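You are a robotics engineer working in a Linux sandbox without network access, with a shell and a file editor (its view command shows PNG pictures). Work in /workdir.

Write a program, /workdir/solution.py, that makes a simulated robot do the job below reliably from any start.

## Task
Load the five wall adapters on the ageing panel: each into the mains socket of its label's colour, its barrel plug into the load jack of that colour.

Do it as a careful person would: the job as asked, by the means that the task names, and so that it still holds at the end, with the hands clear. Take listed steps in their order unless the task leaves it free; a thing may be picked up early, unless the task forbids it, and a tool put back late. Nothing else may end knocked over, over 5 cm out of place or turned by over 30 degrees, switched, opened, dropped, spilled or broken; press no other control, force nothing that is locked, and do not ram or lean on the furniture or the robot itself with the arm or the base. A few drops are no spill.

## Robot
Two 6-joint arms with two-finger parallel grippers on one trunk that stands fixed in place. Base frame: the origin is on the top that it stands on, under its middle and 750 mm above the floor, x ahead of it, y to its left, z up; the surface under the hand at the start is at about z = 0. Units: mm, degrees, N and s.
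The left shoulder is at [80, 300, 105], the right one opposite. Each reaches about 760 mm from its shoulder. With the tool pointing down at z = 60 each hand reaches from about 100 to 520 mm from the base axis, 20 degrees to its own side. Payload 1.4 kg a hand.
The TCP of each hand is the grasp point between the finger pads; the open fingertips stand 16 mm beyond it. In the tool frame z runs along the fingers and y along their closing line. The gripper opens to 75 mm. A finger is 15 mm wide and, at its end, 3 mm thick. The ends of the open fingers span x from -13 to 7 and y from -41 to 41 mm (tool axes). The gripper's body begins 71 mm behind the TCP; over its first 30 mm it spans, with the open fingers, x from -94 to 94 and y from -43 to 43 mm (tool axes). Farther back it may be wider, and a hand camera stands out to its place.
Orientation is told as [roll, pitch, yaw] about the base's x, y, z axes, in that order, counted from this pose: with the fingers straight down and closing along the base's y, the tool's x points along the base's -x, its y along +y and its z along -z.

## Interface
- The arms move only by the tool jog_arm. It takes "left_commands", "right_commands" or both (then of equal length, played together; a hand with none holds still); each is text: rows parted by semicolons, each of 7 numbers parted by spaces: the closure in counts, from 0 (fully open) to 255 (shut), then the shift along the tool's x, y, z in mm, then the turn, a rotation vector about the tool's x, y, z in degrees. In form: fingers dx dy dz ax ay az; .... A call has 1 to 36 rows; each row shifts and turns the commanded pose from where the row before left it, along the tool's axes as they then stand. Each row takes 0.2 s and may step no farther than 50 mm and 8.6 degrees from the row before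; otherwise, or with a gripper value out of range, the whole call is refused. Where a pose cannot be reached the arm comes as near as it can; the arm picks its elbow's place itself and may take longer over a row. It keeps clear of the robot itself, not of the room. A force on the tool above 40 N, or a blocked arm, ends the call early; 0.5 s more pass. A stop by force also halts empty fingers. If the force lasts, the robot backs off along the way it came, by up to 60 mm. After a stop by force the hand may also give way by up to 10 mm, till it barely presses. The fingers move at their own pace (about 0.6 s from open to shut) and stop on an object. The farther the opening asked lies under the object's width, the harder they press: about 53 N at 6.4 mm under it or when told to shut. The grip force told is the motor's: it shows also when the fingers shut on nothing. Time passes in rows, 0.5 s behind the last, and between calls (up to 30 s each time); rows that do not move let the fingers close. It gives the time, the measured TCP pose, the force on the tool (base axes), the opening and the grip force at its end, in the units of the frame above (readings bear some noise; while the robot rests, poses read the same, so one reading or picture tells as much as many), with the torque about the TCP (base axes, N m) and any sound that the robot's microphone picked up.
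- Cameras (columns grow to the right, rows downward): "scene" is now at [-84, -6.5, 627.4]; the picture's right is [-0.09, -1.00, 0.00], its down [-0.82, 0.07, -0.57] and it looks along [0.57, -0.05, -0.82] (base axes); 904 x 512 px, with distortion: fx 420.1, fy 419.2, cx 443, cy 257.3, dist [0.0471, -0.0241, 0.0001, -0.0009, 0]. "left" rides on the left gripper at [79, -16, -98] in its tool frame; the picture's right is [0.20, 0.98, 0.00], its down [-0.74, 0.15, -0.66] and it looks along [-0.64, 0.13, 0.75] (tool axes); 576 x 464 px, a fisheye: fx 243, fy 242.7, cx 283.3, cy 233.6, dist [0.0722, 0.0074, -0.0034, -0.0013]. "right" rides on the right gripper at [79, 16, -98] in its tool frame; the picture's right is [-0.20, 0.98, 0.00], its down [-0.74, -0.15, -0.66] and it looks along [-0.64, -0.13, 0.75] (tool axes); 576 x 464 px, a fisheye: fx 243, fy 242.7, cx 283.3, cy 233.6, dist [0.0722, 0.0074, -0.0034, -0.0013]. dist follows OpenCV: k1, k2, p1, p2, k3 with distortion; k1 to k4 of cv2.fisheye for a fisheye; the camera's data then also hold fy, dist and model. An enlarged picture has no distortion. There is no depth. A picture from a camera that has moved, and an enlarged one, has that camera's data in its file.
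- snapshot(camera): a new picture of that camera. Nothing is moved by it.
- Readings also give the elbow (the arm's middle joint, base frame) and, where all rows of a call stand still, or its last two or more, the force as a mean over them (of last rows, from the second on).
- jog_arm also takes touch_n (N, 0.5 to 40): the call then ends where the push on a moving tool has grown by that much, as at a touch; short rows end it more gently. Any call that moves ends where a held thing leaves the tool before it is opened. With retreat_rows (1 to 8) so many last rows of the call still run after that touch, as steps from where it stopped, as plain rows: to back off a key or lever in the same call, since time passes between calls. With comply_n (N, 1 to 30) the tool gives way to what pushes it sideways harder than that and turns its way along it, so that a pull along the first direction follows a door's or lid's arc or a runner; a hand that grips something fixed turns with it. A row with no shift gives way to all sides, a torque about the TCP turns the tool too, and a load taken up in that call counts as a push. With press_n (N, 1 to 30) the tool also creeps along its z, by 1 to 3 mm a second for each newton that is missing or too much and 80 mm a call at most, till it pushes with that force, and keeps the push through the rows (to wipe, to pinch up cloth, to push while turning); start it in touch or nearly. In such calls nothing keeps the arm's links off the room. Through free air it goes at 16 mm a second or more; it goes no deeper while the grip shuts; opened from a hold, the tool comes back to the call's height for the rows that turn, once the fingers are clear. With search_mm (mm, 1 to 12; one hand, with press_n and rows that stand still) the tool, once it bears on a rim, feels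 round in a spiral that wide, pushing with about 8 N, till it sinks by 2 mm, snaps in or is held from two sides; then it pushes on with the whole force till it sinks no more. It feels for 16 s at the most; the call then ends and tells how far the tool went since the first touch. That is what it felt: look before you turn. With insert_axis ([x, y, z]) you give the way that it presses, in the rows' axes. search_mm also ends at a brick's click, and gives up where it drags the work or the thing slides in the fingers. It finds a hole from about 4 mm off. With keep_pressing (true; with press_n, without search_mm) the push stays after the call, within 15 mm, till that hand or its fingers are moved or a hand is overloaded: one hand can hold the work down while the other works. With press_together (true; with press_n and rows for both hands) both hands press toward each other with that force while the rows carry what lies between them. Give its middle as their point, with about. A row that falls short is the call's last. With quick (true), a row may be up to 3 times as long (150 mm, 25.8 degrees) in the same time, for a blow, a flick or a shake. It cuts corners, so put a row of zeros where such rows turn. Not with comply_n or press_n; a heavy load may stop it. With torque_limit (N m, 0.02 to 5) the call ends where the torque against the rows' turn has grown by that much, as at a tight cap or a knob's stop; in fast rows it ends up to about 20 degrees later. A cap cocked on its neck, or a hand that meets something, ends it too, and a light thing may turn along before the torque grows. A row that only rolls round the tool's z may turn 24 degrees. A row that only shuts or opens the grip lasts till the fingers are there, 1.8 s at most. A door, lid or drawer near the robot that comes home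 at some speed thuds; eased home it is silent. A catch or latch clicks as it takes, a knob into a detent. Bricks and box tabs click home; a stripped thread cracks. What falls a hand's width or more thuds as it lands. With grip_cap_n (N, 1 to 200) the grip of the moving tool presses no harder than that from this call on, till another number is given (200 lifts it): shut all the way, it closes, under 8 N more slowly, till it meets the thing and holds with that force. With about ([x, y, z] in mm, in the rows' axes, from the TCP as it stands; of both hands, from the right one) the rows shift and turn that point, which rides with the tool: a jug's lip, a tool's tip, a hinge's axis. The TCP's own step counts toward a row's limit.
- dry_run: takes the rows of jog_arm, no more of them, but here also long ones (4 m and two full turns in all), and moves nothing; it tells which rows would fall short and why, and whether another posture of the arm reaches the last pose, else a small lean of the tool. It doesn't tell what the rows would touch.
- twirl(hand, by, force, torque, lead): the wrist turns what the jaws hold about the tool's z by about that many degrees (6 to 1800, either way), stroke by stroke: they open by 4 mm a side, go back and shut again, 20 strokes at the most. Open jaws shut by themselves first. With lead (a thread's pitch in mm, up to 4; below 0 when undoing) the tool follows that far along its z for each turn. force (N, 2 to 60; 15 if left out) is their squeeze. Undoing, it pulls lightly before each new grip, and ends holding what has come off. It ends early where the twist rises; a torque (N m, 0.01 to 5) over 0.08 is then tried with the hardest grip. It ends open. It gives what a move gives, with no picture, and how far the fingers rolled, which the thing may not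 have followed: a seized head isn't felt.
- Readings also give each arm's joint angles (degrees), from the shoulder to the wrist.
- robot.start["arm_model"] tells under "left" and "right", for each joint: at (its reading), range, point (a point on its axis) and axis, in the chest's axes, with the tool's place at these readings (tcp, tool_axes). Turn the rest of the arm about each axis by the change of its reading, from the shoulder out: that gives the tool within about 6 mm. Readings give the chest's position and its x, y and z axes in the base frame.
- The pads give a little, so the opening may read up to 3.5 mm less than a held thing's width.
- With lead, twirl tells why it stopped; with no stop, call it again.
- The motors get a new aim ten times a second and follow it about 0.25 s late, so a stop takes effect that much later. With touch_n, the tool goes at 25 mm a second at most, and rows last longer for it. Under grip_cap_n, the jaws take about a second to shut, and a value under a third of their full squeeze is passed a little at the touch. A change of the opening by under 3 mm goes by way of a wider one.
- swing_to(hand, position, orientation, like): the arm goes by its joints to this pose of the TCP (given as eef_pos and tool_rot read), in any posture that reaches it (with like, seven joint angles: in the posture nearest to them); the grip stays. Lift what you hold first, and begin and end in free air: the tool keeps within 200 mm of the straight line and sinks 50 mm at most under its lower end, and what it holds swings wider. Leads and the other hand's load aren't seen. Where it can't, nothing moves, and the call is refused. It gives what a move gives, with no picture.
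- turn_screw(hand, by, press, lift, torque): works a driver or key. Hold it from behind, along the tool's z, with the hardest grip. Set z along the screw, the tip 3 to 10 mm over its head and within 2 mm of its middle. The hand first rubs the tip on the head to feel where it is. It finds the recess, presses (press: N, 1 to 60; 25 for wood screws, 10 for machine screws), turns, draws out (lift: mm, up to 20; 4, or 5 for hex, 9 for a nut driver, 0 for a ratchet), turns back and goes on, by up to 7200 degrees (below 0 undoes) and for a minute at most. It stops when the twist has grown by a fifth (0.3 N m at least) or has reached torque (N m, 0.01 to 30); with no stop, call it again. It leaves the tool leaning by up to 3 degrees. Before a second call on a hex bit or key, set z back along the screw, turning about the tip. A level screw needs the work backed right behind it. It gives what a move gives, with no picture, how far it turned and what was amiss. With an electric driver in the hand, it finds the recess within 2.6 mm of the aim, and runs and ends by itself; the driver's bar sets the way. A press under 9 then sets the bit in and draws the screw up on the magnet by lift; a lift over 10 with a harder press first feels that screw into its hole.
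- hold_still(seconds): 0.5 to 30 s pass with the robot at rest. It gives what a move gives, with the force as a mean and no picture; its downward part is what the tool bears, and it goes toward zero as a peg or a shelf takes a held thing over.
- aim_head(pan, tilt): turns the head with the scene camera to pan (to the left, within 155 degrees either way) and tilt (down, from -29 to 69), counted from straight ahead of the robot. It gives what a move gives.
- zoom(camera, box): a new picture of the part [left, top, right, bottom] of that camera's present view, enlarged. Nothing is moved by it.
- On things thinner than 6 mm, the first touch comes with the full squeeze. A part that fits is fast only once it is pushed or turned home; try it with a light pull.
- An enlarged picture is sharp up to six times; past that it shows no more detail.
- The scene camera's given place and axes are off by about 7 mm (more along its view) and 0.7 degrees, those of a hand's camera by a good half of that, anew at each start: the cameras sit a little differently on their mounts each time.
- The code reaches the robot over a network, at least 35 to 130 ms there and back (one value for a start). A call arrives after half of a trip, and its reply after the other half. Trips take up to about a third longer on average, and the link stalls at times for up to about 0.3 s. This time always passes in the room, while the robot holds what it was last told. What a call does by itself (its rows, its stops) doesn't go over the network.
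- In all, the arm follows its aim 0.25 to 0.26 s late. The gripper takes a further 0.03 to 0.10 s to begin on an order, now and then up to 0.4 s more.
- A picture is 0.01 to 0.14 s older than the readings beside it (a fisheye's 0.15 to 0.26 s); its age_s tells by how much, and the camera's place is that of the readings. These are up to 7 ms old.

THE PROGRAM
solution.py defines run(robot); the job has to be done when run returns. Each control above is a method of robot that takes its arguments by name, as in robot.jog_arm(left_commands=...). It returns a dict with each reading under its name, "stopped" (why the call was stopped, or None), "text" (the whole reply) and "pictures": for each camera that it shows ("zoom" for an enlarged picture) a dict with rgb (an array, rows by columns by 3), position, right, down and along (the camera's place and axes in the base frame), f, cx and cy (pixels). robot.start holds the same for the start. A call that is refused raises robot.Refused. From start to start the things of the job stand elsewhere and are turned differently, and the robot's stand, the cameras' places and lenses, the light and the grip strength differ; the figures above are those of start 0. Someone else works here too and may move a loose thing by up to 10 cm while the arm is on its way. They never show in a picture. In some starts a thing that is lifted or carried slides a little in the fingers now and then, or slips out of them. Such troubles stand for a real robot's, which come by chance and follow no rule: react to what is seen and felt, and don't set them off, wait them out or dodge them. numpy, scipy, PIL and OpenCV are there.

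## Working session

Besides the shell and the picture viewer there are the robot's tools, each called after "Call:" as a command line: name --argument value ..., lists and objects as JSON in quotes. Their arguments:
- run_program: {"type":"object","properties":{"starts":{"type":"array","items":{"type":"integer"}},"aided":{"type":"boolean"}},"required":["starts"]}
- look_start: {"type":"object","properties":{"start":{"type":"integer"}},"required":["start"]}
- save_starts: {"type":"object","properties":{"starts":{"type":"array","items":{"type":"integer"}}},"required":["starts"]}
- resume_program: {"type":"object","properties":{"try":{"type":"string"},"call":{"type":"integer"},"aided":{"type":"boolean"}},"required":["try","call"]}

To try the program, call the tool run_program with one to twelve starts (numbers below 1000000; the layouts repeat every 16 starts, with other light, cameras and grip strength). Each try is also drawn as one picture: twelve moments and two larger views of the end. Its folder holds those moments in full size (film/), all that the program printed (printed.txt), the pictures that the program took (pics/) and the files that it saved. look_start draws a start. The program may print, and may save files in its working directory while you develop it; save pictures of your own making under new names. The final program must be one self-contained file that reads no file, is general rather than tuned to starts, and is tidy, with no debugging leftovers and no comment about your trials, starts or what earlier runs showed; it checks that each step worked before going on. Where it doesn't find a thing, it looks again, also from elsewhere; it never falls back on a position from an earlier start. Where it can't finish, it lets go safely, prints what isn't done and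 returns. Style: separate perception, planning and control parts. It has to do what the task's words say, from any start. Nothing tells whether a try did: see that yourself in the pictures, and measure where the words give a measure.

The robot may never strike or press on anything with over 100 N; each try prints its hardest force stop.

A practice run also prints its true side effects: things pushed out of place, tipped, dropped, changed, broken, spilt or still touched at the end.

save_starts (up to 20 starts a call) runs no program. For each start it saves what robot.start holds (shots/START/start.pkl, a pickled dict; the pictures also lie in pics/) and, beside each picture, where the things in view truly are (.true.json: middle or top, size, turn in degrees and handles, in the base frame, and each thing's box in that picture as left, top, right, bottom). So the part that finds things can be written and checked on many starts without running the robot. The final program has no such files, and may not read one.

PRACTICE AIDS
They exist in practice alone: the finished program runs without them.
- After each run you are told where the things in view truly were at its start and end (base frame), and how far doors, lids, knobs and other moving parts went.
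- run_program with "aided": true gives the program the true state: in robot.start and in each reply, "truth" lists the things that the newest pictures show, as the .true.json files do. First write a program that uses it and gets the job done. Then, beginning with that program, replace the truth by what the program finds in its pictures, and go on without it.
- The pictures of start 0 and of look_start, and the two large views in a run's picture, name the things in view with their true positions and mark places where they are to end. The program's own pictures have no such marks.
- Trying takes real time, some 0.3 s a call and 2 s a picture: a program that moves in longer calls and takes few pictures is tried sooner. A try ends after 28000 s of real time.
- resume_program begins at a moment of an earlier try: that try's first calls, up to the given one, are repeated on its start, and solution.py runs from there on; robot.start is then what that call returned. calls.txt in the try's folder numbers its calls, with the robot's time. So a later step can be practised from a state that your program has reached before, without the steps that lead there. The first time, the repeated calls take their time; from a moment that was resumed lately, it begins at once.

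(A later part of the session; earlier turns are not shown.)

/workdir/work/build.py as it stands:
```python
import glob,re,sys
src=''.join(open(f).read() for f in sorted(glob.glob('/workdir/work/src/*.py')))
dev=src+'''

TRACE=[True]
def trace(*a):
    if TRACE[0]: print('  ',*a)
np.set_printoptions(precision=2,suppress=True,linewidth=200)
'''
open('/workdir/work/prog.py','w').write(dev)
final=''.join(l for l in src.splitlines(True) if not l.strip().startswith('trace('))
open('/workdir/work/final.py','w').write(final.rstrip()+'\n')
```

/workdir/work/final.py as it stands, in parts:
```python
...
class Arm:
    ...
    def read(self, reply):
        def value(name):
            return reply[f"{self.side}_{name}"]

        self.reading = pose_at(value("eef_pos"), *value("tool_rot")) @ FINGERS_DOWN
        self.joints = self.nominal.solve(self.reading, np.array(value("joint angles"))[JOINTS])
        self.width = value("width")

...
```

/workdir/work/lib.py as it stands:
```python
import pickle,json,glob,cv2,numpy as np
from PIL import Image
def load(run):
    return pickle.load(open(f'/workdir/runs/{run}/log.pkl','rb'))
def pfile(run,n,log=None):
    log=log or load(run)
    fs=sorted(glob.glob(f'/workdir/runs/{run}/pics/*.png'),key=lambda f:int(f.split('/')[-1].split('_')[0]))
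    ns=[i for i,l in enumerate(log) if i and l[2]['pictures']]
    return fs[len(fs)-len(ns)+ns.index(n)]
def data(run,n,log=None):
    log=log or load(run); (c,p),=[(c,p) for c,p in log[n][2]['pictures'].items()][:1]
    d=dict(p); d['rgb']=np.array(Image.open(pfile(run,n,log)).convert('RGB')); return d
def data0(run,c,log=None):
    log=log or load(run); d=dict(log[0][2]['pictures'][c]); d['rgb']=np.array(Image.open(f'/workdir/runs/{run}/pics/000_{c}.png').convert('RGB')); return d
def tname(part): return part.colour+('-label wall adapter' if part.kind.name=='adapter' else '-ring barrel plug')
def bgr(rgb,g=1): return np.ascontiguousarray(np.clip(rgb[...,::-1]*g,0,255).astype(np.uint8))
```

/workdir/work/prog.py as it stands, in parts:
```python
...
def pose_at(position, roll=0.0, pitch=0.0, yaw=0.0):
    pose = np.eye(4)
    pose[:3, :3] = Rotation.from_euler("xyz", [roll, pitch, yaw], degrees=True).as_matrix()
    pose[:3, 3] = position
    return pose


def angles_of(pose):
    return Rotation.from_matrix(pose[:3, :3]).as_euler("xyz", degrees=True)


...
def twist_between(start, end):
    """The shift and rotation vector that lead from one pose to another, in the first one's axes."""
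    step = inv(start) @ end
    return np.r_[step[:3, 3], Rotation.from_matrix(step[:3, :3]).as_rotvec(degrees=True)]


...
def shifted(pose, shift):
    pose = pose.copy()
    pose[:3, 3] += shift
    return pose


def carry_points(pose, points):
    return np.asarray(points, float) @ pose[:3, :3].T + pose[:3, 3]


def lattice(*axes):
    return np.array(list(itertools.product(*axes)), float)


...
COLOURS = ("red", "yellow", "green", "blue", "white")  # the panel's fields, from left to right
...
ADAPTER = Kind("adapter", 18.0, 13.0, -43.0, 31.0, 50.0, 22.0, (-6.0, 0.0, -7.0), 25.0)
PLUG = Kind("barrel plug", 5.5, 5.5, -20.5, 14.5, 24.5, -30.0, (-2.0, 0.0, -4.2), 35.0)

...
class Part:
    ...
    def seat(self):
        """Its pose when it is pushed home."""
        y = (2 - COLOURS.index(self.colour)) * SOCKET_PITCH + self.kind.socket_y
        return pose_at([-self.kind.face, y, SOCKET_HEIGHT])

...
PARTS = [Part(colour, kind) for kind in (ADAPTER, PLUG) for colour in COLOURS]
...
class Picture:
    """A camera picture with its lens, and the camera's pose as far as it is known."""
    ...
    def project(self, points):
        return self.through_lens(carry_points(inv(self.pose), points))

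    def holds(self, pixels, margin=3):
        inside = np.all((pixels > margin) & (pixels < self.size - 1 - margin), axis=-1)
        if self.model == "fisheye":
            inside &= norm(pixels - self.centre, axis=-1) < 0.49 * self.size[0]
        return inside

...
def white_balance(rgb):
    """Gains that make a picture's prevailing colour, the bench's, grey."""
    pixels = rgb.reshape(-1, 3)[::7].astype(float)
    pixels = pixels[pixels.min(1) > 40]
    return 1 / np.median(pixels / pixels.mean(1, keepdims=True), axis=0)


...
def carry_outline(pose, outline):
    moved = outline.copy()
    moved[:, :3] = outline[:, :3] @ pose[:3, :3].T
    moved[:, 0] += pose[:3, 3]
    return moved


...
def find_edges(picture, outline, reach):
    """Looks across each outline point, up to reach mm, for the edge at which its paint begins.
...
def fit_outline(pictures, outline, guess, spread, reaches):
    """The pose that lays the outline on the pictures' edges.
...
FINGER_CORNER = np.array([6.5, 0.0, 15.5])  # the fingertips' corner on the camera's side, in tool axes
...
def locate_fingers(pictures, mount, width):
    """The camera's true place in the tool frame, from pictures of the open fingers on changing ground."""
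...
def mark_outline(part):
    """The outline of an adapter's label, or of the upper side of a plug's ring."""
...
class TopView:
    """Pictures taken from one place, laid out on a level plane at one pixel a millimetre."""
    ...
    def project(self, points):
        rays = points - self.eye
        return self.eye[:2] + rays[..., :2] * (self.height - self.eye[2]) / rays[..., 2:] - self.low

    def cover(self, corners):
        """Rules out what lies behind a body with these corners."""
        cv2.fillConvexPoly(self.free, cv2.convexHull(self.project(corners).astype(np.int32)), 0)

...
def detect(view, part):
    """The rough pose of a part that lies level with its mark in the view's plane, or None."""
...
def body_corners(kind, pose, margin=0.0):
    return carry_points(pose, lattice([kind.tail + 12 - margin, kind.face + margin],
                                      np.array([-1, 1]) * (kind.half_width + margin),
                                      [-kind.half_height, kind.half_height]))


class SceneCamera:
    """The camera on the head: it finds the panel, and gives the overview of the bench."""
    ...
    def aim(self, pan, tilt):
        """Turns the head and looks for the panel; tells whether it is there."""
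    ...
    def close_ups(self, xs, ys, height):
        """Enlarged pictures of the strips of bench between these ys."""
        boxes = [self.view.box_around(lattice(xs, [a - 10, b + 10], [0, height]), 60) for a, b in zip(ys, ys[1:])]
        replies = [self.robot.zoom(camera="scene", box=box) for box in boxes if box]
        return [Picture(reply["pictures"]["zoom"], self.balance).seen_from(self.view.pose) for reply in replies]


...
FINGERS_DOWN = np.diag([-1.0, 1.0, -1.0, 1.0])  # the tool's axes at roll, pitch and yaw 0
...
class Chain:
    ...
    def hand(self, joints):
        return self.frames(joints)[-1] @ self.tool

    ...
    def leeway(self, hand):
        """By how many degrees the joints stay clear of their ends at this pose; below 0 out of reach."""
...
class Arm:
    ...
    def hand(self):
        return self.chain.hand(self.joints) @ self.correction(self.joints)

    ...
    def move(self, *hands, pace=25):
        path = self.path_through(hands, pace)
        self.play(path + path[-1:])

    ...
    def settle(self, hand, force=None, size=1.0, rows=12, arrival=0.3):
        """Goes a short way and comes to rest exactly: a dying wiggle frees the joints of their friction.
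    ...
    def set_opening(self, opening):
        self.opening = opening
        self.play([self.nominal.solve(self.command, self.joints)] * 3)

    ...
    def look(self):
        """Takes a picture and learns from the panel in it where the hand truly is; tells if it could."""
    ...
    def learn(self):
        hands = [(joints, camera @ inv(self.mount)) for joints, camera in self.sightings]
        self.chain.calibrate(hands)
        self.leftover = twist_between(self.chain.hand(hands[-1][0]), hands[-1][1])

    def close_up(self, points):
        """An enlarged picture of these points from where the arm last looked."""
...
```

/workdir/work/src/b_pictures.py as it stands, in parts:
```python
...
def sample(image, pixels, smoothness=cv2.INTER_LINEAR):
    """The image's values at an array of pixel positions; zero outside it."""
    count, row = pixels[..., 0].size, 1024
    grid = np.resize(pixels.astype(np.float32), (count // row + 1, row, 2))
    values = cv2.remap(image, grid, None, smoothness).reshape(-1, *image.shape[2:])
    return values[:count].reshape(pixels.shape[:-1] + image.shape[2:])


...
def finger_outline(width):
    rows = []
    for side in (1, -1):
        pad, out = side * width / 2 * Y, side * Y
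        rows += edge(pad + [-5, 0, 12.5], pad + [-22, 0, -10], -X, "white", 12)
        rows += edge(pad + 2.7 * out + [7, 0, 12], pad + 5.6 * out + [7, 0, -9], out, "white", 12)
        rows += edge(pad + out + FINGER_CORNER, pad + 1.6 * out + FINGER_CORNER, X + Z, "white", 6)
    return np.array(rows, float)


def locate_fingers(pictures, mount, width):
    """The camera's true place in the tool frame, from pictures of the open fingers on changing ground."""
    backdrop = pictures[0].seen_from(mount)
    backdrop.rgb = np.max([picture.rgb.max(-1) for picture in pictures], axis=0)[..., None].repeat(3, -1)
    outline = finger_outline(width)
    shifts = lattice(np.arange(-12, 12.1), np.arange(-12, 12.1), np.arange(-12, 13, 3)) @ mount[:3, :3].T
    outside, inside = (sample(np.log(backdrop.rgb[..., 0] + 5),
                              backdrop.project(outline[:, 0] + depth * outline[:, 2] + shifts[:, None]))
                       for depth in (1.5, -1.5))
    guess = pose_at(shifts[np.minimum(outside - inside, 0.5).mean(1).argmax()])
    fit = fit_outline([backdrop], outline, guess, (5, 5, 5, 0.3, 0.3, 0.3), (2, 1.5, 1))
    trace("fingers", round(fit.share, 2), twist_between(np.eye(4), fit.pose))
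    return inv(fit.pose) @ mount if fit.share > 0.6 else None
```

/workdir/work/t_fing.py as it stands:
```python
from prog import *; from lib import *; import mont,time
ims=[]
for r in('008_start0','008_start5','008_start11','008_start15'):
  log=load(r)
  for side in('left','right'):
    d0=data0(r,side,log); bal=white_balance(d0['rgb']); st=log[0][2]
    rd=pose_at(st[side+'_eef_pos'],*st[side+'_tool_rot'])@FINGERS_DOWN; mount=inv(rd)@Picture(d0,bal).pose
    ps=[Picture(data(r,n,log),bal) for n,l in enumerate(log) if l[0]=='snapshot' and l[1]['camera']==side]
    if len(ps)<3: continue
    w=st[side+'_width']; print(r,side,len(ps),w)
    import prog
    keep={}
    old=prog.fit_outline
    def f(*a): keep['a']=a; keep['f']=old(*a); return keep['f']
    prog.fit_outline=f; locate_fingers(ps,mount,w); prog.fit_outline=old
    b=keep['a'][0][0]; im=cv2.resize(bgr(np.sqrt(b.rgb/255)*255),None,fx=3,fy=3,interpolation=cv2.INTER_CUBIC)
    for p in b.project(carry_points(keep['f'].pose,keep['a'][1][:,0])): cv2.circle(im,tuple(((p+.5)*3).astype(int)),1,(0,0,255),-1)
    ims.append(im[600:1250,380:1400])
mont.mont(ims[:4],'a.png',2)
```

View /workdir/work/a.png

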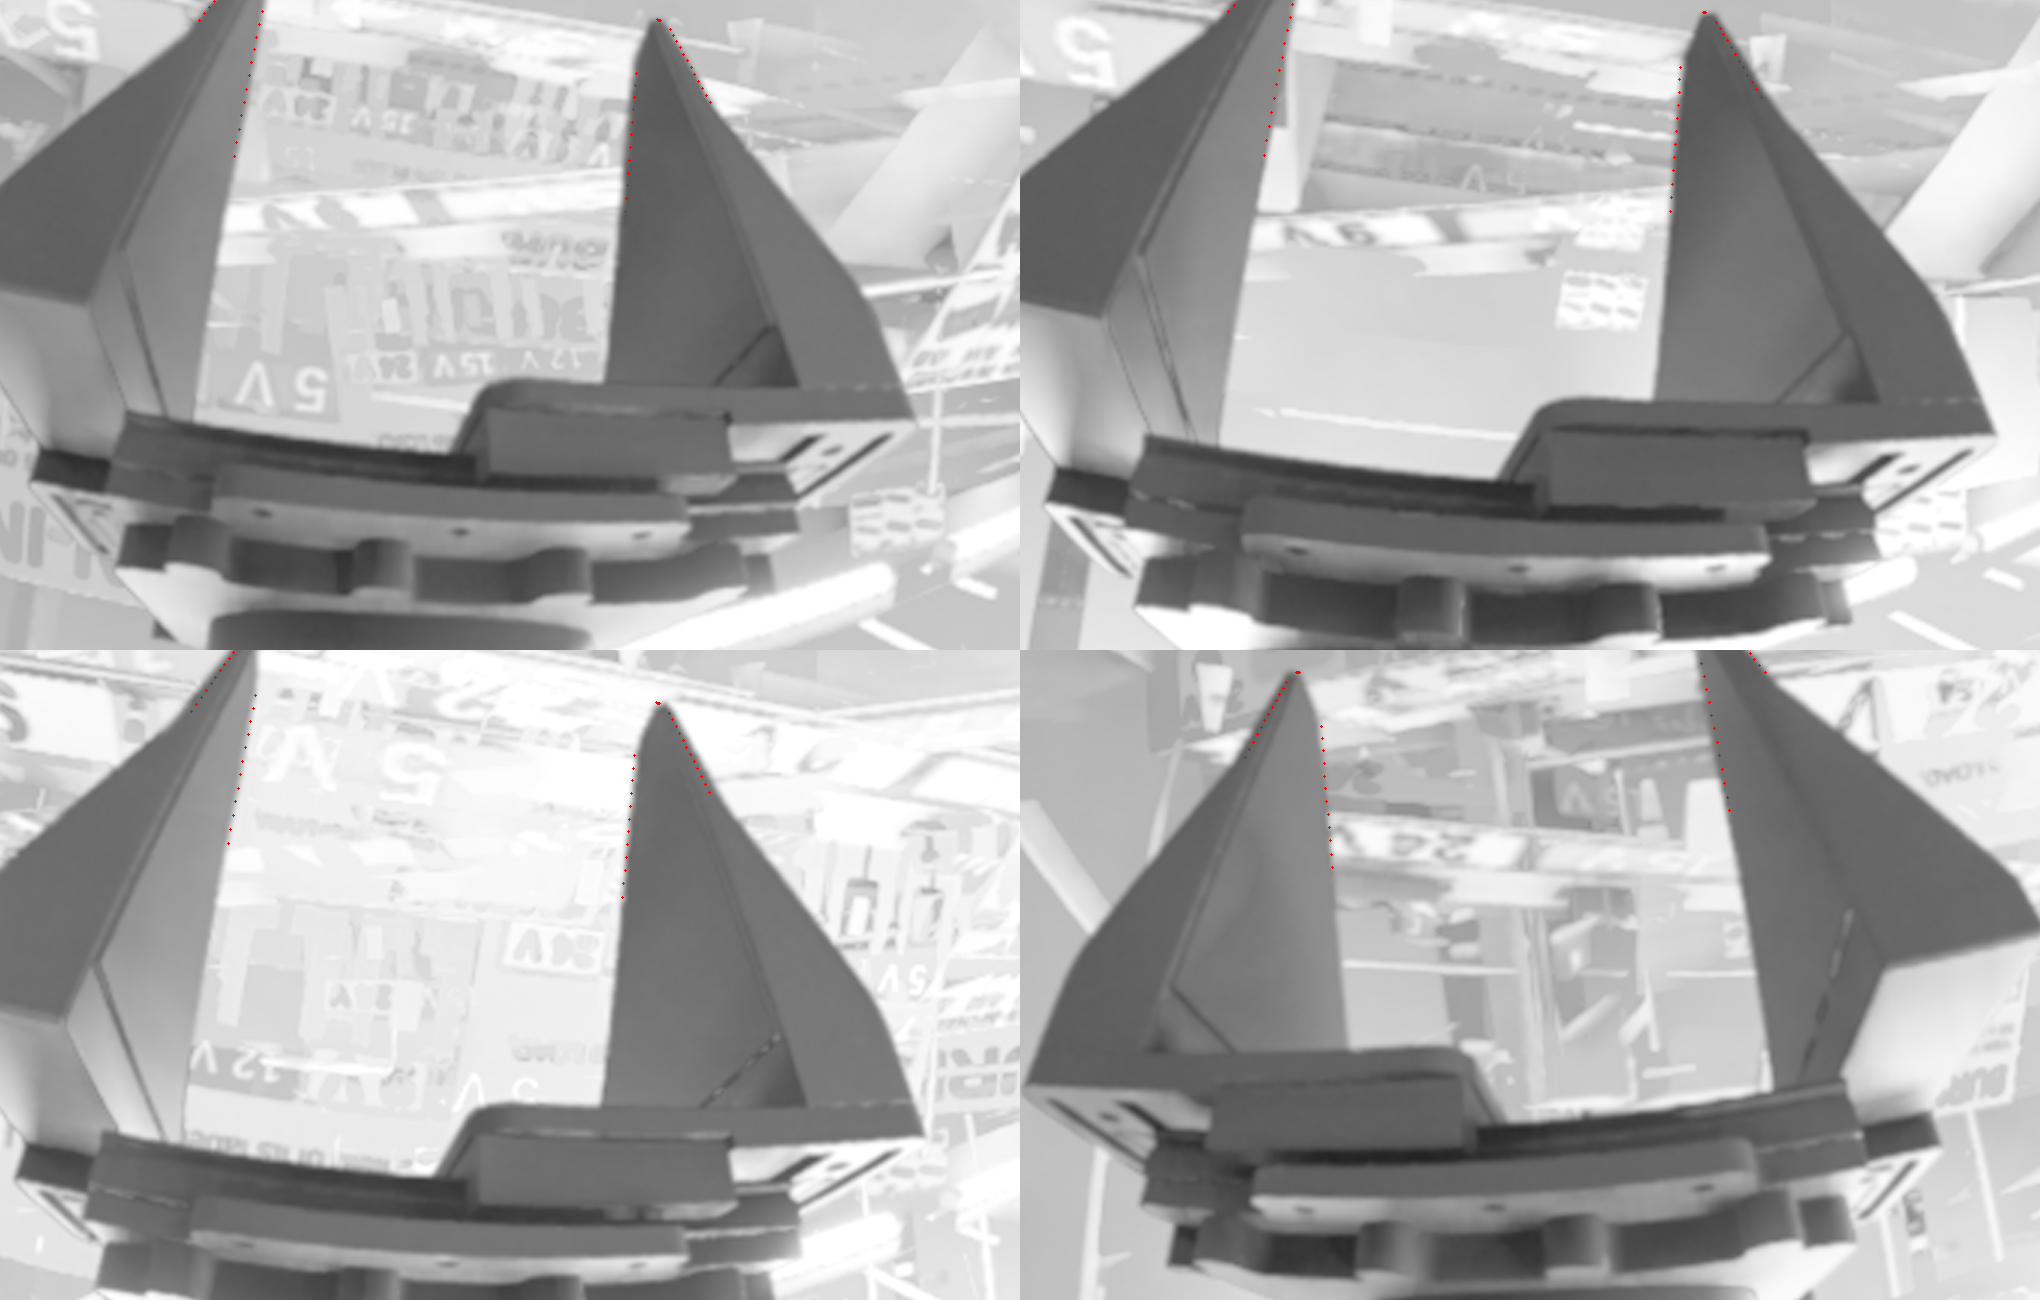

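```bash
cd /workdir/work; cat > t_fing2.py <<'E'
from prog import *; from lib import *; import mont,time,prog
from scipy.optimize import least_squares
S=[]
for r in('008_start0','008_start5','008_start11','008_start15'):
  log=load(r)
  for side in('left','right'):
    d0=data0(r,side,log); bal=white_balance(d0['rgb']); st=log[0][2]
    rd=pose_at(st[side+'_eef_pos'],*st[side+'_tool_rot'])@FINGERS_DOWN; mount=inv(rd)@Picture(d0,bal).pose
    ps=[Picture(data(r,n,log),bal) for n,l in enumerate(log) if l[0]=='snapshot' and l[1]['camera']==side]
    if len(ps)<3: continue
    w=st[side+'_width']; keep={}
    old=prog.fit_outline
    def f(*a): keep['a']=a; keep['f']=old(*a); return keep['f']
    prog.fit_outline=f; locate_fingers(ps,mount,w); prog.fit_outline=old
    b=keep['a'][0][0]; o=carry_outline(keep['f'].pose,keep['a'][1])
    e,n,sc,wt=find_edges(b,o,2); print(((e-b.project(o[:,0]))*n).sum(1).reshape(2,-1)[:,[0,3,7,11,12,15,19,23,24,26,29]]/sc.reshape(2,-1)[:,[0,3,7,11,12,15,19,23,24,26,29]])
E
python3 t_fing2.py
```

```text
   fingers 0.53 [ 1.69 -2.19  3.98 -0.08 -0.23 -0.08]
[[ 0.    0.    0.    1.25 -0.14  0.01  0.18  0.31  0.01  0.01  0.03]
 [ 0.34  0.52  0.82  0.62  0.01 -0.01  0.    0.   -0.04 -0.04 -0.06]]
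   fingers 0.45 [ 6.45  0.46  0.94 -0.1   0.   -0.28]
[[-0.38  0.04  0.32  0.09  0.    0.91  0.    0.   -0.28 -0.21 -0.18]
 [ 0.6   0.    0.    0.52 -0.08  0.15  0.35  0.56 -0.07 -0.04 -0.04]]
   fingers 0.45 [-3.57 -2.36 -1.81 -0.03  0.03 -0.04]
[[-0.29 -0.11  0.26  0.    0.91  1.13  0.    0.    0.   -0.1  -0.02]
 [-0.03  0.2   0.   -0.18  0.57  0.92  0.    1.51 -0.07 -0.03  0.02]]
   fingers 0.47 [ 0.93  2.37  0.44  0.16 -0.07 -0.02]
[[ 0.9   1.16  1.14  0.79 -0.32 -0.1   0.25  0.   -0.01 -0.04 -0.11]
 [-0.29  0.04 -0.03  0.04  0.96  0.    0.    0.    0.   -0.02  0.05]]
   fingers 0.35 [ 1.11 -0.41 -3.83 -0.07  0.03  0.17]
[[-0.01  0.3   0.    0.43  0.12  0.12  0.52  0.   -0.69 -0.63 -0.67]
 [-0.16 -0.    1.44 -0.01  0.22  0.33  0.74  0.93  0.    0.   -0.66]]
```

```bash
cd /workdir/work; python3 - <<'E'
s=open('src/b_pictures.py').read()
s=s.replace('''    backdrop.rgb = np.max([picture.rgb.max(-1) for picture in pictures], axis=0)[..., None].repeat(3, -1)
''','''    brightest = np.max([picture.rgb.max(-1) for picture in pictures], axis=0)
    backdrop.rgb = np.dstack([70 * np.log(np.clip(brightest, 10, 0.75 * np.median(brightest)))] * 3)
''')
s=s.replace('''sample(np.log(backdrop.rgb[..., 0] + 5),
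''','''sample(backdrop.rgb[..., 0],
''').replace('np.minimum(outside - inside, 0.5)','np.minimum(outside - inside, 35)')
s=s.replace("pad + 2.7 * out + [7, 0, 12], pad + 5.6 * out","pad + 2.9 * out + [7, 0, 12], pad + 6.4 * out")
open('src/b_pictures.py','w').write(s)
E
python3 build.py; python3 t_fing2.py; sed -i 's/np.sqrt(b.rgb\/255)\*255/(b.rgb-200)*1.5/; s/im\[600:1250,380:1400\]/im[450:1000,480:1300]/' t_fing.py; python3 t_fing.py >/dev/null
```

```text
   fingers 0.93 [ 0.56 -2.31  4.64  0.21 -0.04 -0.3 ]
[[ 0.    0.23  0.33  0.21  0.12  0.13  0.16 -0.03 -0.03 -0.    0.08]
 [-0.37 -0.07  0.02 -0.27 -0.28 -0.25 -0.11  0.21 -0.01 -0.02 -0.03]]
   fingers 0.88 [ 6.6   0.98  0.11  0.11  0.06 -0.07]
[[-0.37  0.35  0.62  0.06  0.03  0.13  0.13  0.21 -0.08 -0.04  0.02]
 [-0.54 -0.24  0.18 -0.33  0.01  0.07 -0.24  0.08 -0.03 -0.01  0.  ]]
   fingers 0.87 [-2.59 -2.49 -4.16  0.07 -0.07  0.13]
[[-0.18 -0.05  0.27  0.16  0.05  0.04  0.09  0.21 -0.14 -0.06  0.02]
 [-0.05 -0.13  0.11 -0.24 -0.2  -0.15 -0.07  0.   -0.04  0.01  0.02]]
   fingers 0.83 [ 0.8   1.68  0.03 -0.01  0.04  0.08]
[[-0.26  0.6   0.22 -0.57 -0.1  -0.21 -0.15  0.05 -0.02 -0.01 -0.  ]
 [-0.52  0.2   0.26  0.57  0.08  0.08  0.06 -0.02 -0.03  0.    0.06]]
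   fingers 0.8 [ 0.91 -0.77 -5.79 -0.07 -0.09  0.01]
[[-0.13  0.09 -0.11 -0.25  0.25 -0.27 -0.17  0.34  0.   -0.07  0.  ]
 [-0.3   0.02 -0.09  0.   -0.44 -0.31  0.    0.05  0.01  0.02 -0.03]]
```

View /workdir/work/a.png

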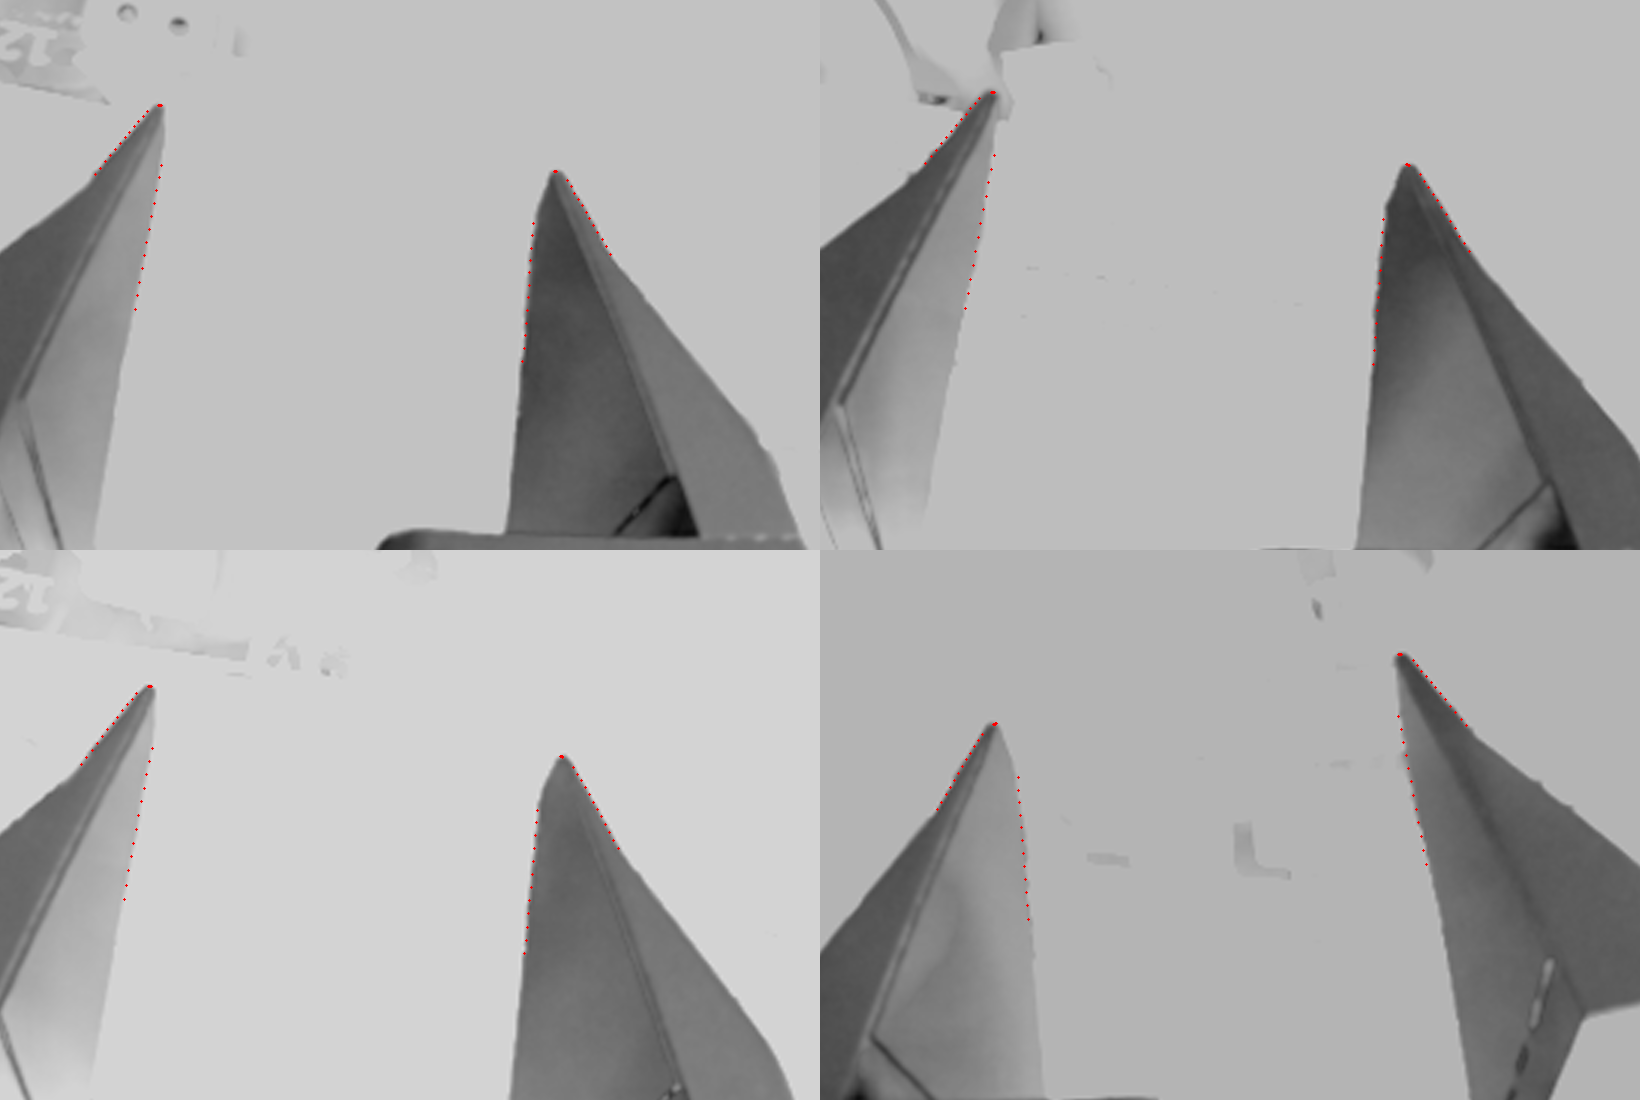

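```bash
cd /workdir/work; python3 - <<'E'
from lib import *
log=load('008_start0')
for t in log[3][2]['truth'][:5]: print(t)
print(log[10][2]['text']); print(log[10][2].keys())
from prog import *
st=log[0][2]
class R: start=dict(st,pictures={c:data0('008_start0',c,log) for c in('left','right')})
for side in('left',):
  for cy in(-50,50):
    a=Arm(R,side,inv(pose_at([422,cy,0])))
    for x,y,z,t,w in((-70,200,125,35,0),(-140,230,140,15,-25),(-130,60,130,40,15),(-60,0,125,30,-10),(-80,120,115,25,-35)):
        print(cy,x,y,z,t,w,round(a.chain.leeway(pose_at([x,y,z],0,-t,w)@FINGERS_DOWN)))
    for p in PARTS:
        print(p,[round(a.chain.leeway(shifted(p.seat,dz*Z)@pose_at(p.kind.pinch,0,-t,0)@FINGERS_DOWN@pose_at(-FINGER_CORNER))) for t in(20,25,30) for dz in (0,50)])
E
```

```text
{'name': 'red-label adapter lead', 'centre': [250.0, 28.0, 4.0], 'corners': [[199.0, 48.0, 2.0], [217.0, -7.0, 2.0], [340.0, 22.0, 6.0], [291.0, 71.0, 13.0]], 'top_z': 13.0}
{'name': 'red-label wall adapter', 'centre': [335.0, 80.0, 13.0], 'size': [36.0, 26.0, 93.0], 'yaw': -78.0, 'tilt': 90, 'foot_top_z': [0.0, 26.0]}
{'name': 'red-ring barrel plug', 'centre': [357.0, 25.0, 6.0], 'size': [11.0, 11.0, 45.0], 'yaw': -78.0, 'tilt': 90, 'foot_top_z': [0.0, 11.0]}
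{'name': 'yellow-label adapter lead', 'centre': [209.0, 183.0, 4.0], 'corners': [[158.0, 204.0, 2.0], [176.0, 148.0, 2.0], [299.0, 176.0, 6.0], [250.0, 226.0, 13.0]], 'top_z': 13.0}
{'name': 'yellow-label wall adapter', 'centre': [295.0, 235.0, 13.0], 'size': [36.0, 26.0, 93.0], 'yaw': -79.0, 'tilt': 90, 'foot_top_z': [0.0, 26.0]}
time: 6.3
left_eef_pos: [353.7, 150.8, 118.9]
left_tool_rot: [1.4, -32.7, -0.5]
left_ft_force: [3.2, -0.9, 0.8]
left_moment: [0.0, 0.05, 0.01]
left_width: 75.0
left_gripper_force: 0.1
left_joint angles: [32.4, -4.5, 0.0, 112.9, 43.7, 107.8, 27.8]
left_elbow: [56.5, 299.2, 369.7]
right_eef_pos: [395.6, -295.5, 129.4]
right_tool_rot: [0.5, 0.9, 1.1]
right_ft_force: [0.1, -0.5, 0.2]
right_moment: [0.01, -0.02, -0.03]
right_width: 74.7
right_gripper_force: 0.0
right_joint angles: [0.6, 25.2, 0.0, 72.8, 82.9, 89.5, -0.5]
right_elbow: [193.1, -301.6, 344.5]
left joints allow a turn about the tool's z of: [150.0, -90.0]
chest position: [-0.1, 0.0, 105.0]
chest axes: [[1.0, 0.0, 0.0], [0.0, 1.0, 0.0], [0.0, 0.0, 1.0]]
head pan, tilt: [0.1, 56.0]
dict_keys(['stopped', 'text', 'time', 'left_eef_pos', 'left_tool_rot', 'left_ft_force', 'left_moment', 'left_width', 'left_gripper_force', 'left_joint angles', 'left_elbow', 'right_eef_pos', 'right_tool_rot', 'right_ft_force', 'right_moment', 'right_width', 'right_gripper_force', 'right_joint angles', 'right_elbow', "left joints allow a turn about the tool's z of", 'chest position', 'chest axes', 'head pan, tilt', 'truth', 'pictures'])
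-50 -70 200 125 35 0 46
-50 -140 230 140 15 -25 23
-50 -130 60 130 40 15 23
-50 -60 0 125 30 -10 29
-50 -80 120 115 25 -35 40
red adapter [48, 36, 54, 42, 52, 48]
yellow adapter [42, 31, 48, 37, 54, 43]
green adapter [30, 18, 36, 25, 42, 31]
blue adapter [-90, -90, -90, -90, -1, -90]
white adapter [-90, -90, -90, -90, -90, -90]
red barrel plug [44, 33, 51, 40, 57, 46]
yellow barrel plug [36, 24, 42, 31, 49, 38]
green barrel plug [13, -90, 24, 4, 32, 19]
blue barrel plug [-90, -90, -90, -90, -90, -90]
white barrel plug [-90, -90, -90, -90, -90, -90]
50 -70 200 125 35 0 48
50 -140 230 140 15 -25 21
50 -130 60 130 40 15 32
50 -60 0 125 30 -10 39
50 -80 120 115 25 -35 40
red adapter [49, 38, 53, 44, 48, 50]
yellow adapter [47, 36, 53, 42, 53, 48]
green adapter [41, 30, 47, 36, 53, 42]
blue adapter [28, 16, 34, 23, 40, 29]
white adapter [-90, -90, -90, -90, -90, -90]
red barrel plug [47, 36, 54, 43, 54, 49]
yellow barrel plug [43, 32, 50, 39, 57, 45]
green barrel plug [34, 23, 41, 30, 47, 36]
blue barrel plug [-4, -90, 17, -90, 28, 10]
white barrel plug [-90, -90, -90, -90, -90, -90]
```

```bash
cd /workdir/work; cat > src/f_skills.py <<'E'
# ==================================================================================================
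# Control: picking up, plugging in and putting down
# ==================================================================================================

def grip_on(kind, tilt):
    """The hand's pose in the frame of the part that it holds."""
    return pose_at(kind.pinch, pitch=-tilt) @ FINGERS_DOWN @ pose_at(-FINGER_CORNER)


class Worker(Arm):
    def calibrate(self):
        self.look()
        views = [self.view]
        for x, y, z, tilt, yaw in ((-70, 200, 125, 35, 0), (-140, 230, 140, 15, -25), (-130, 60, 130, 35, 15),
                                   (-60, 0, 125, 30, -10), (-80, 120, 115, 25, -35)):
            self.move(pose_at([x, self.outward * y, z], 0, -tilt, self.outward * yaw) @ FINGERS_DOWN)
            self.look()
            views.append(self.view)
        self.mount = locate_fingers(views, self.mount, self.width)
        self.learn()

    def spot(self, part, near, radius):
        """Looks for a lying part round the place where it should be."""
        middle, height = near[:2, 3], 2 * part.kind.half_height
        picture = self.close_up(lattice(*np.column_stack([middle - radius, middle + radius]), [0, height]))
        view = TopView([self.view, picture], middle - radius - 40, middle + radius + 40, height)
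        pose = detect(view, part)
        return pose, picture

    def measure(self, part, guess, spread, reaches, earlier=()):
        outline = mark_outline(part)
        picture = self.close_up(body_corners(part.kind, guess, 6))
        fit = fit_outline([*earlier, picture], outline, guess, spread, reaches)
        trace("measure", str(part), fit.matched, round(fit.share, 2), fit.pose[:3, 3], angles_of(fit.pose), twist_between(guess, fit.pose))
        return fit, picture


E
sed -i 's/(-2.0, 0.0, -4.2), 35.0)/(-5.0, 0.0, -4.2), 30.0)/' src/a_geometry.py
python3 build.py
cat > proxy.py <<'E'
import pickle,time,traceback,builtins
class Proxy:
    def __init__(s,robot):
        s._r=robot; s.start=robot.start; s.Refused=robot.Refused; s.log=[('start',{},s._slim(robot.start))]; s.truth={}; s.last=robot.start
    def _slim(s,r):
        r=dict(r); r['pictures']={c:{k:v for k,v in p.items() if k!='rgb'} for c,p in r['pictures'].items()}; return r
    def __getattr__(s,n):
        f=getattr(s._r,n)
        def g(**kw):
            try: r=f(**kw)
            except Exception as e:
                s.log.append((n,kw,{'refused':str(e),'pictures':{}})); s.trace('REFUSED',n,e); raise
            s.log.append((n,kw,s._slim(r)))
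            if 'time' in r:
                s.last=r
                odd=[l for l in r['text'].split('\n') if not l.startswith(('time','left_','right_','left joints','right joints','chest','head'))]
                if odd: s.trace('TEXT',odd)
            if r['pictures']:
                for t in r.get('truth') or []: s.truth[t['name']]=t
            return r
        return g
    def save(s): pickle.dump(s.log,open('log.pkl','wb'))
def wrap(robot,fn):
    import prog
    p=Proxy(robot); t=time.time(); f=open('trace.txt','w')
    def trace(*a): builtins.print(f'[{len(p.log)-1}]',*a,file=f,flush=True)
    def pr(*a): trace('PRINT',*a); builtins.print(*a)
    prog.trace=p.trace=trace; prog.print=pr
    try: fn(p)
    except Exception: pr(traceback.format_exc())
    finally: p.save(); print(f'real {time.time()-t:.0f}s cpu {time.process_time():.0f}s calls {len(p.log)}')
E
cat > ../solution.py <<'E'
import sys; sys.path.insert(0,'/workdir/work')
import proxy,prog,lib
from prog import *
def test(robot):
    T=robot.trace
    sc=SceneCamera(robot); sc.aim(0,56)
    ps=sc.close_ups([-300,10],[-480,-160,160,480],60)
    found={}
    for k in(ADAPTER,PLUG):
        v=TopView(ps,(-330,-480),(20,480),2*k.half_height)
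        for p,q in found.items(): v.cover(body_corners(p.kind,q))
        for c in COLOURS: found[Part(c,k)]=detect(v,Part(c,k))
    a=Worker(robot,'left',sc.bench_from_base); a.calibrate()
    part=Part('red',ADAPTER); k=part.kind; pose=found[part]; grip=grip_on(k,k.tilt)
    def tr(): t=robot.truth[lib.tname(part)]; T('TRUTH',t['centre'],t['yaw'],t['tilt'],'F',robot.last['left_ft_force'],a.width)
    a.opening=54
    a.move(shifted(pose@grip,70*Z)); a.look(); pose,_=a.spot(part,pose,50)
    lying=(5,5,1,1,1,8)
    fit,pic=a.measure(part,pose,(5,5,5,3,3,8),(4,2,1)); pose=fit.pose; tr()
    a.move(shifted(pose@grip,28*Z)); a.settle(shifted(pose@grip,28*Z)); a.look()
    fit,pic=a.measure(part,pose,(5,5,5,3,3,8),(4,2,1)); pose=pose_at([*fit.pose[:2,3],13],yaw=angles_of(fit.pose)[2]); T('err',twist_between(shifted(pose@grip,28*Z),a.hand))
    a.settle(pose@grip); a.look(); T('err',twist_between(pose@grip,a.hand))
    fit,pic=a.measure(part,pose,(5,5,5,3,3,8),(4,2,1)); tr()
    a.set_opening(0); a.look(); T('err',twist_between(pose@grip,a.hand))
    fit,pic=a.measure(part,pose,(5,5,5,3,3,8),(4,2,1)); tr()
    held=inv(a.hand)@fit.pose; T('held',twist_between(inv(grip),held))
    def state(goal):
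        nonlocal held
        a.look(); fit,pic=a.measure(part,a.hand@held,(1,1,1,1,2,1),(2,1)); tr(); held=inv(a.hand)@fit.pose
        tip=pose_at(k.tip*X)
        T('   TIP',twist_between(goal@tip,fit.pose@tip)); return fit.pose
    goal=shifted(part.seat,-(k.tip-k.face+4)*X)
    a.move(shifted(a.hand,35*Z),shifted(goal,-10*X+6*Z)@inv(held),pace=15); state(goal)
    for i in range(3): a.settle(goal@inv(held)); state(goal)
    a.close_up(carry_points(part.seat,lattice([0,40],[-30,30],[-20,20])))
    g2=shifted(goal,10*X)
    a.settle(g2@inv(held),force=2*X); state(part.seat)
    for F in(2,5,10,15,20,25):
        now=a.hand@held
        a.settle(shifted(part.seat,min(0,now[0,3]-part.seat[0,3]+3)*X)@inv(held),force=F*X); T('F',F); p=state(part.seat)
        if p[0,3]-part.seat[0,3]>-0.7 and F>=15: break
    a.settle(part.seat@inv(held),force=0*X); state(part.seat)
    a.set_opening(54); a.look(); tr()
    a.move(shifted(a.hand,50*Z-10*X)); a.look(); tr()
    sc.close_ups([-200,40],[100,320],60)
def run(robot): proxy.wrap(robot,test)
E
```

```text
(no output)
```

Call:
run_program --starts '[0]' --aided true

```text
start 0: the program ran to its end; ended at 66 s after 62 calls; force stops 0; side effects: red wall adapter is still touched; picture: runs/009_start0/film.png
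truly, at the start (base frame, mm): red-label adapter lead middle [250.0, 28.0, 4.0]; red-label wall adapter middle [335.0, 80.0, 13.0], turned -78.0 degrees; red-ring barrel plug middle [357.0, 25.0, 6.0], turned -78.0 degrees; yellow-label adapter lead middle [209.0, 183.0, 4.0]; yellow-label wall adapter middle [295.0, 235.0, 13.0], turned -79.0 degrees; yellow-ring barrel plug middle [316.0, 180.0, 6.0], turned -79.0 degrees; green-label adapter lead middle [185.0, -170.0, 4.0]; green-label wall adapter middle [282.0, -148.0, 13.0], turned -97.0 degrees; green-ring barrel plug middle [285.0, -207.0, 6.0], turned -97.0 degrees; blue-label adapter lead middle [228.0, -363.0, 4.0]; blue-label wall adapter middle [303.0, -297.0, 13.0], turned -68.0 degrees; blue-ring barrel plug middle [334.0, -347.0, 6.0], turned -68.0 degrees; white-label adapter lead middle [265.0, -93.0, 3.0]; white-label wall adapter middle [350.0, -51.0, 13.0], turned -75.0 degrees; white-ring barrel plug middle [375.0, -104.0, 6.0], turned -75.0 degrees; green terminal block middle [339.0, 443.0, 19.0], turned 0.0 degrees
truly, at the end (base frame, mm): red-label adapter lead middle [288.0, 134.0, 11.0]; red-label wall adapter middle [398.0, 200.0, 42.0], turned -90.0 degrees; red-ring barrel plug middle [359.0, 31.0, 6.0], turned -118.0 degrees; yellow-label adapter lead middle [209.0, 183.0, 4.0]; yellow-label wall adapter middle [295.0, 235.0, 13.0], turned -79.0 degrees; yellow-ring barrel plug middle [316.0, 180.0, 6.0], turned -79.0 degrees; green-label adapter lead middle [185.0, -170.0, 4.0]; green-label wall adapter middle [282.0, -148.0, 13.0], turned -97.0 degrees; green-ring barrel plug middle [285.0, -207.0, 6.0], turned -97.0 degrees; blue-label adapter lead middle [228.0, -363.0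, 4.0]; blue-label wall adapter middle [303.0, -297.0, 13.0], turned -68.0 degrees; blue-ring barrel plug middle [334.0, -347.0, 6.0], turned -68.0 degrees; white-label adapter lead middle [265.0, -93.0, 3.0]; white-label wall adapter middle [350.0, -51.0, 13.0], turned -75.0 degrees; white-ring barrel plug middle [375.0, -104.0, 6.0], turned -75.0 degrees; green terminal block middle [339.0, 443.0, 19.0], turned 0.0 degrees
Traceback (most recent call last):
  File "/workdir/work/proxy.py", line 29, in wrap
    try: fn(p)
         ~~^^^
  File "solution.py", line 40, in test
    a.settle(shifted(part.seat,min(0,now[0,3]-part.seat[0,3]+3)*X)@inv(held),force=F*X); T('F',F); p=state(part.seat)
    ~~~~~~~~^^^^^^^^^^^^^^^^^^^^^^^^^^^^^^^^^^^^^^^^^^^^^^^^^^^^^^^^^^^^^^^^^^^^^^^^^^^
  File "/workdir/work/prog.py", line 764, in settle
    self.play([start + (end - start) * ramp(k, 0, arrival * rows) + wiggle * (-1) ** k * ramp(k, rows, 1)
    ~~~~~~~~~^^^^^^^^^^^^^^^^^^^^^^^^^^^^^^^^^^^^^^^^^^^^^^^^^^^^^^^^^^^^^^^^^^^^^^^^^^^^^^^^^^^^^^^^^^^^
  File "/workdir/work/prog.py", line 725, in play
    raise Setback(f"the {self.side} arm was held up: {reply['stopped'] or 'out of reach'}")
prog.Setback: the left arm was held up: stopped in row 13 (left hand): the arm was blocked; the commanded pose is now the measured one

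real 82s cpu 6s calls 63
```

```bash
cd /workdir; grep -v ' fix \| detect ' runs/009_start0/trace.txt | cut -c1-170
```

```text
[9] look left [ 5.28  9.4  -4.53  0.97 -2.19  0.12]
[11] look left [ 3.67 -0.43 -4.2  -0.87  0.5   0.37]
[13] look left [-1.91 -0.29  1.96 -0.64  0.02 -0.05]
[15] look left [ 3.26  0.05  1.32 -0.11 -1.65  0.25]
[17] look left [-0.39 -0.91 -0.4  -0.43  0.1   0.44]
[19] look left [-0.74  0.33 -0.42 -0.38  0.27  0.08]
[19] fingers 0.98 [ 0.49 -2.28  4.78  0.18  0.03 -0.29]
[21] look left [-0.89  0.97 -0.03  0.25  0.05 -0.21]
[23] measure red adapter 68 1.0 [-93.86 130.04  12.96] [-0.15 -0.25 11.67] [-0.9  -0.05 -0.04 -0.16 -0.25 -2.33]
[23] TRUTH [335.0, 80.0, 13.0] -78.0 90 F [0.2, 1.6, 0.1] 54.0
[26] look left [ 0.63 -1.24 -0.27 -0.09 -0.16  0.03]
[27] measure red adapter 68 1.0 [-94.03 129.61  12.75] [-0.08 -0.45 11.85] [-0.25 -0.38 -0.2   0.07 -0.19  0.18]
[27] err [ 0.74  0.28  0.12  0.05 -0.25  0.18]
[29] look left [-0.46  0.38  0.23 -0.09  0.02 -0.12]
[29] err [-1.47 -1.84 -1.78  0.36 -0.25 -0.12]
[30] measure red adapter 67 0.99 [-94.22 129.33  12.85] [-0.05 -0.41 11.95] [-0.25 -0.24 -0.15 -0.05 -0.41  0.1 ]
[30] TRUTH [335.0, 80.0, 13.0] -78.0 90 F [0.0, 0.8, 0.0] 54.0
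[32] look left [ 0.68 -0.84  0.    0.02 -0.08  0.11]
[32] err [-1.06 -1.61 -1.78  0.39 -0.23 -0.  ]
[33] measure red adapter 68 1.0 [-94.21 128.42  12.86] [-0.06 -0.52 11.84] [-0.42 -1.13 -0.14 -0.06 -0.52 -0.01]
[33] TRUTH [335.0, 79.0, 13.0] -78.0 90 F [1.2, 0.6, 1.9] 35.1
[33] held [-0.68  0.58 -2.22  0.29 -0.29  0.15]
[35] look left [ 0.37 -0.95 -1.11  0.15  0.04  0.02]
[36] measure red adapter 68 1.0 [-67.14 248.21  45.18] [0.5  0.93 0.31] [ 0.06 -0.01 -0.1  -0.    0.03  0.05]
[36] TRUTH [362.0, 198.0, 45.0] -90.0 89 F [1.8, -1.2, 0.4] 35.1
[36]    TIP [-13.14  -1.52   2.38   0.5    0.93   0.3 ]
[38] look left [ 0.33 -0.12 -0.    0.08  0.06 -0.08]
[39] measure red adapter 68 1.0 [-57.16 250.53  39.7 ] [ 0.04  0.85 -0.03] [ 0.01 -0.   -0.   -0.   -0.01 -0.01]
[39] TRUTH [372.0, 200.0, 40.0] -90.0 89 F [-0.6, -0.4, -0.9] 35.1
[39]    TIP [-3.17  0.5  -3.04  0.04  0.85 -0.03]
[41] look left [-0.51  0.86  0.03  0.02  0.05  0.01]
[42] measure red adapter 68 1.0 [-55.11 252.47  40.13] [0.3  0.5  0.18] [ 0.01  0.   -0.   -0.    0.   -0.  ]
[42] TRUTH [374.0, 202.0, 40.0] -90.0 89 F [0.6, 0.5, 0.0] 35.1
[42]    TIP [-1.11  2.63 -2.31  0.3   0.5   0.17]
[44] look left [ 0.58 -0.27 -0.41 -0.17  0.03 -0.1 ]
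[45] measure red adapter 68 1.0 [-54.24 250.27  42.07] [ 0.15 -0.07  0.21] [-0.01  0.    0.01  0.01  0.01 -0.  ]
[45] TRUTH [376.0, 200.0, 42.0] -90.0 90 F [1.3, -0.2, -0.9] 35.1
[45]    TIP [-0.24  0.46  0.13  0.15 -0.07  0.21]
[48] look left [ 0.38 -0.53  0.07  0.14  0.15  0.25]
[49] measure red adapter 68 1.0 [-45.24 250.41  42.51] [-0.06  0.27 -0.28] [ 0.   -0.   -0.   -0.01  0.   -0.01]
[49] TRUTH [384.0, 200.0, 42.0] -90.0 89 F [-3.2, -1.1, -1.4] 35.1
[49]    TIP [-14.25   0.17   0.28  -0.06   0.27  -0.28]
[50] F 2
[51] look left [-0.06 -0.19 -0.33  0.03  0.01 -0.03]
[52] measure red adapter 68 1.0 [-44.97 250.34  42.78] [-0.03  0.48 -0.14] [-0.   -0.    0.   -0.01 -0.   -0.01]
[52] TRUTH [385.0, 200.0, 43.0] -90.0 89 F [-1.9, -1.1, 0.3] 35.1
[52]    TIP [-13.97   0.22   0.37  -0.03   0.48  -0.14]
[53] F 5
[54] look left [0.86 0.32 0.26 0.07 0.12 0.15]
[55] measure red adapter 68 1.0 [-43.8  250.38  42.61] [ 0.07  0.3  -0.17] [ 0.01  0.01 -0.01  0.01 -0.   -0.01]
[55] TRUTH [386.0, 200.0, 42.0] -90.0 89 F [-5.2, -0.1, 0.6] 35.1
[55]    TIP [-12.8    0.23   0.35   0.07   0.3   -0.17]
[56] F 10
[57] look left [ 1.22 -0.02 -0.34 -0.11  0.28  0.07]
[58] measure red adapter 68 1.0 [-37.9  250.32  41.95] [ 0.02 -0.56  0.31] [-0.02 -0.01  0.   -0.01  0.06 -0.01]
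[58] TRUTH [392.0, 200.0, 42.0] -90.0 90 F [-9.0, -0.8, -2.1] 35.1
[58]    TIP [-6.9   0.6   0.44  0.02 -0.56  0.31]
[59] F 15
[60] look left [ 1.64  0.14 -0.21  0.11  0.21  0.16]
[61] measure red adapter 67 0.99 [-36.43 250.54  42.36] [ 0.01 -0.03  0.01] [ 0.01  0.01 -0.02  0.02  0.03 -0.01]
[61] TRUTH [393.0, 200.0, 42.0] -90.0 90 F [-17.6, 1.3, -2.2] 35.1
[61]    TIP [-5.43  0.55  0.38  0.01 -0.03  0.01]
[62] TEXT ['heard: snap', 'stops so far: 1', 'stopped in row 13 (left hand): the arm was blocked; the commanded pose is now the measured one']
[62] time: 66.4
left_eef_pos: [387.7, 202.2, 51.3]
left_tool_rot: [0.2, -23.5, 0.2]
left_ft_force: [0.3, -0.3, -4.7]
left_moment: [0.08, 0.15, -0.06]
left_width: 35.1
left_gripper_force: 53.2
left_joint angles: [18.0, 6.4, 0.0, 115.3, 36.0, 97.4, 16.8]
left_elbow: [108.3, 285.5, 366.5]
right_eef_pos: [395.7, -295.7, 129.4]
right_tool_rot: [0.5, 0.9, 1.0]
right_ft_force: [-0.3, -0.3, 0.7]
right_moment: [0.0, 0.0, 0.0]
right_width: 74.7
right_gripper_force: 0.1
right_joint angles: [0.5, 25.2, 0.0, 72.8, 82.9, 89.5, -0.5]
right_elbow: [193.1, -301.6, 344.5]
left joints allow a turn about the tool's z of: [140.0, -100.0]
chest position: [-0.0, 0.0, 105.0]
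chest axes: [[1.0, -0.0001, -0.0001], [0.0001, 1.0, 0.0], [0.0001, 0.0, 1.0]]
head pan, tilt: [0.1, 56.0]
heard: snap
stops so far: 1
stopped in row 13 (left hand): the arm was blocked; the commanded pose is now the measured one
[62] PRINT Traceback (most recent call last):
  File "/workdir/work/proxy.py", line 29, in wrap
    try: fn(p)
         ~~^^^
  File "solution.py", line 40, in test
    a.settle(shifted(part.seat,min(0,now[0,3]-part.seat[0,3]+3)*X)@inv(held),force=F*X); T('F',F); p=state(part.seat)
    ~~~~~~~~^^^^^^^^^^^^^^^^^^^^^^^^^^^^^^^^^^^^^^^^^^^^^^^^^^^^^^^^^^^^^^^^^^^^^^^^^^^
  File "/workdir/work/prog.py", line 764, in settle
    self.play([start + (end - start) * ramp(k, 0, arrival * rows) + wiggle * (-1) ** k * ramp(k, rows, 1)
    ~~~~~~~~~^^^^^^^^^^^^^^^^^^^^^^^^^^^^^^^^^^^^^^^^^^^^^^^^^^^^^^^^^^^^^^^^^^^^^^^^^^^^^^^^^^^^^^^^^^^^
               for k in range(1, rows + 2)])
               ^^^^^^^^^^^^^^^^^^^^^^^^^^^^^
  File "/workdir/work/prog.py", line 725, in play
    raise Setback(f"the {self.side} arm was held up: {reply['stopped'] or 'out of reach'}")
prog.Setback: the left arm was held up: stopped in row 13 (left hand): the arm was blocked; the commanded pose is now the measured one
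```

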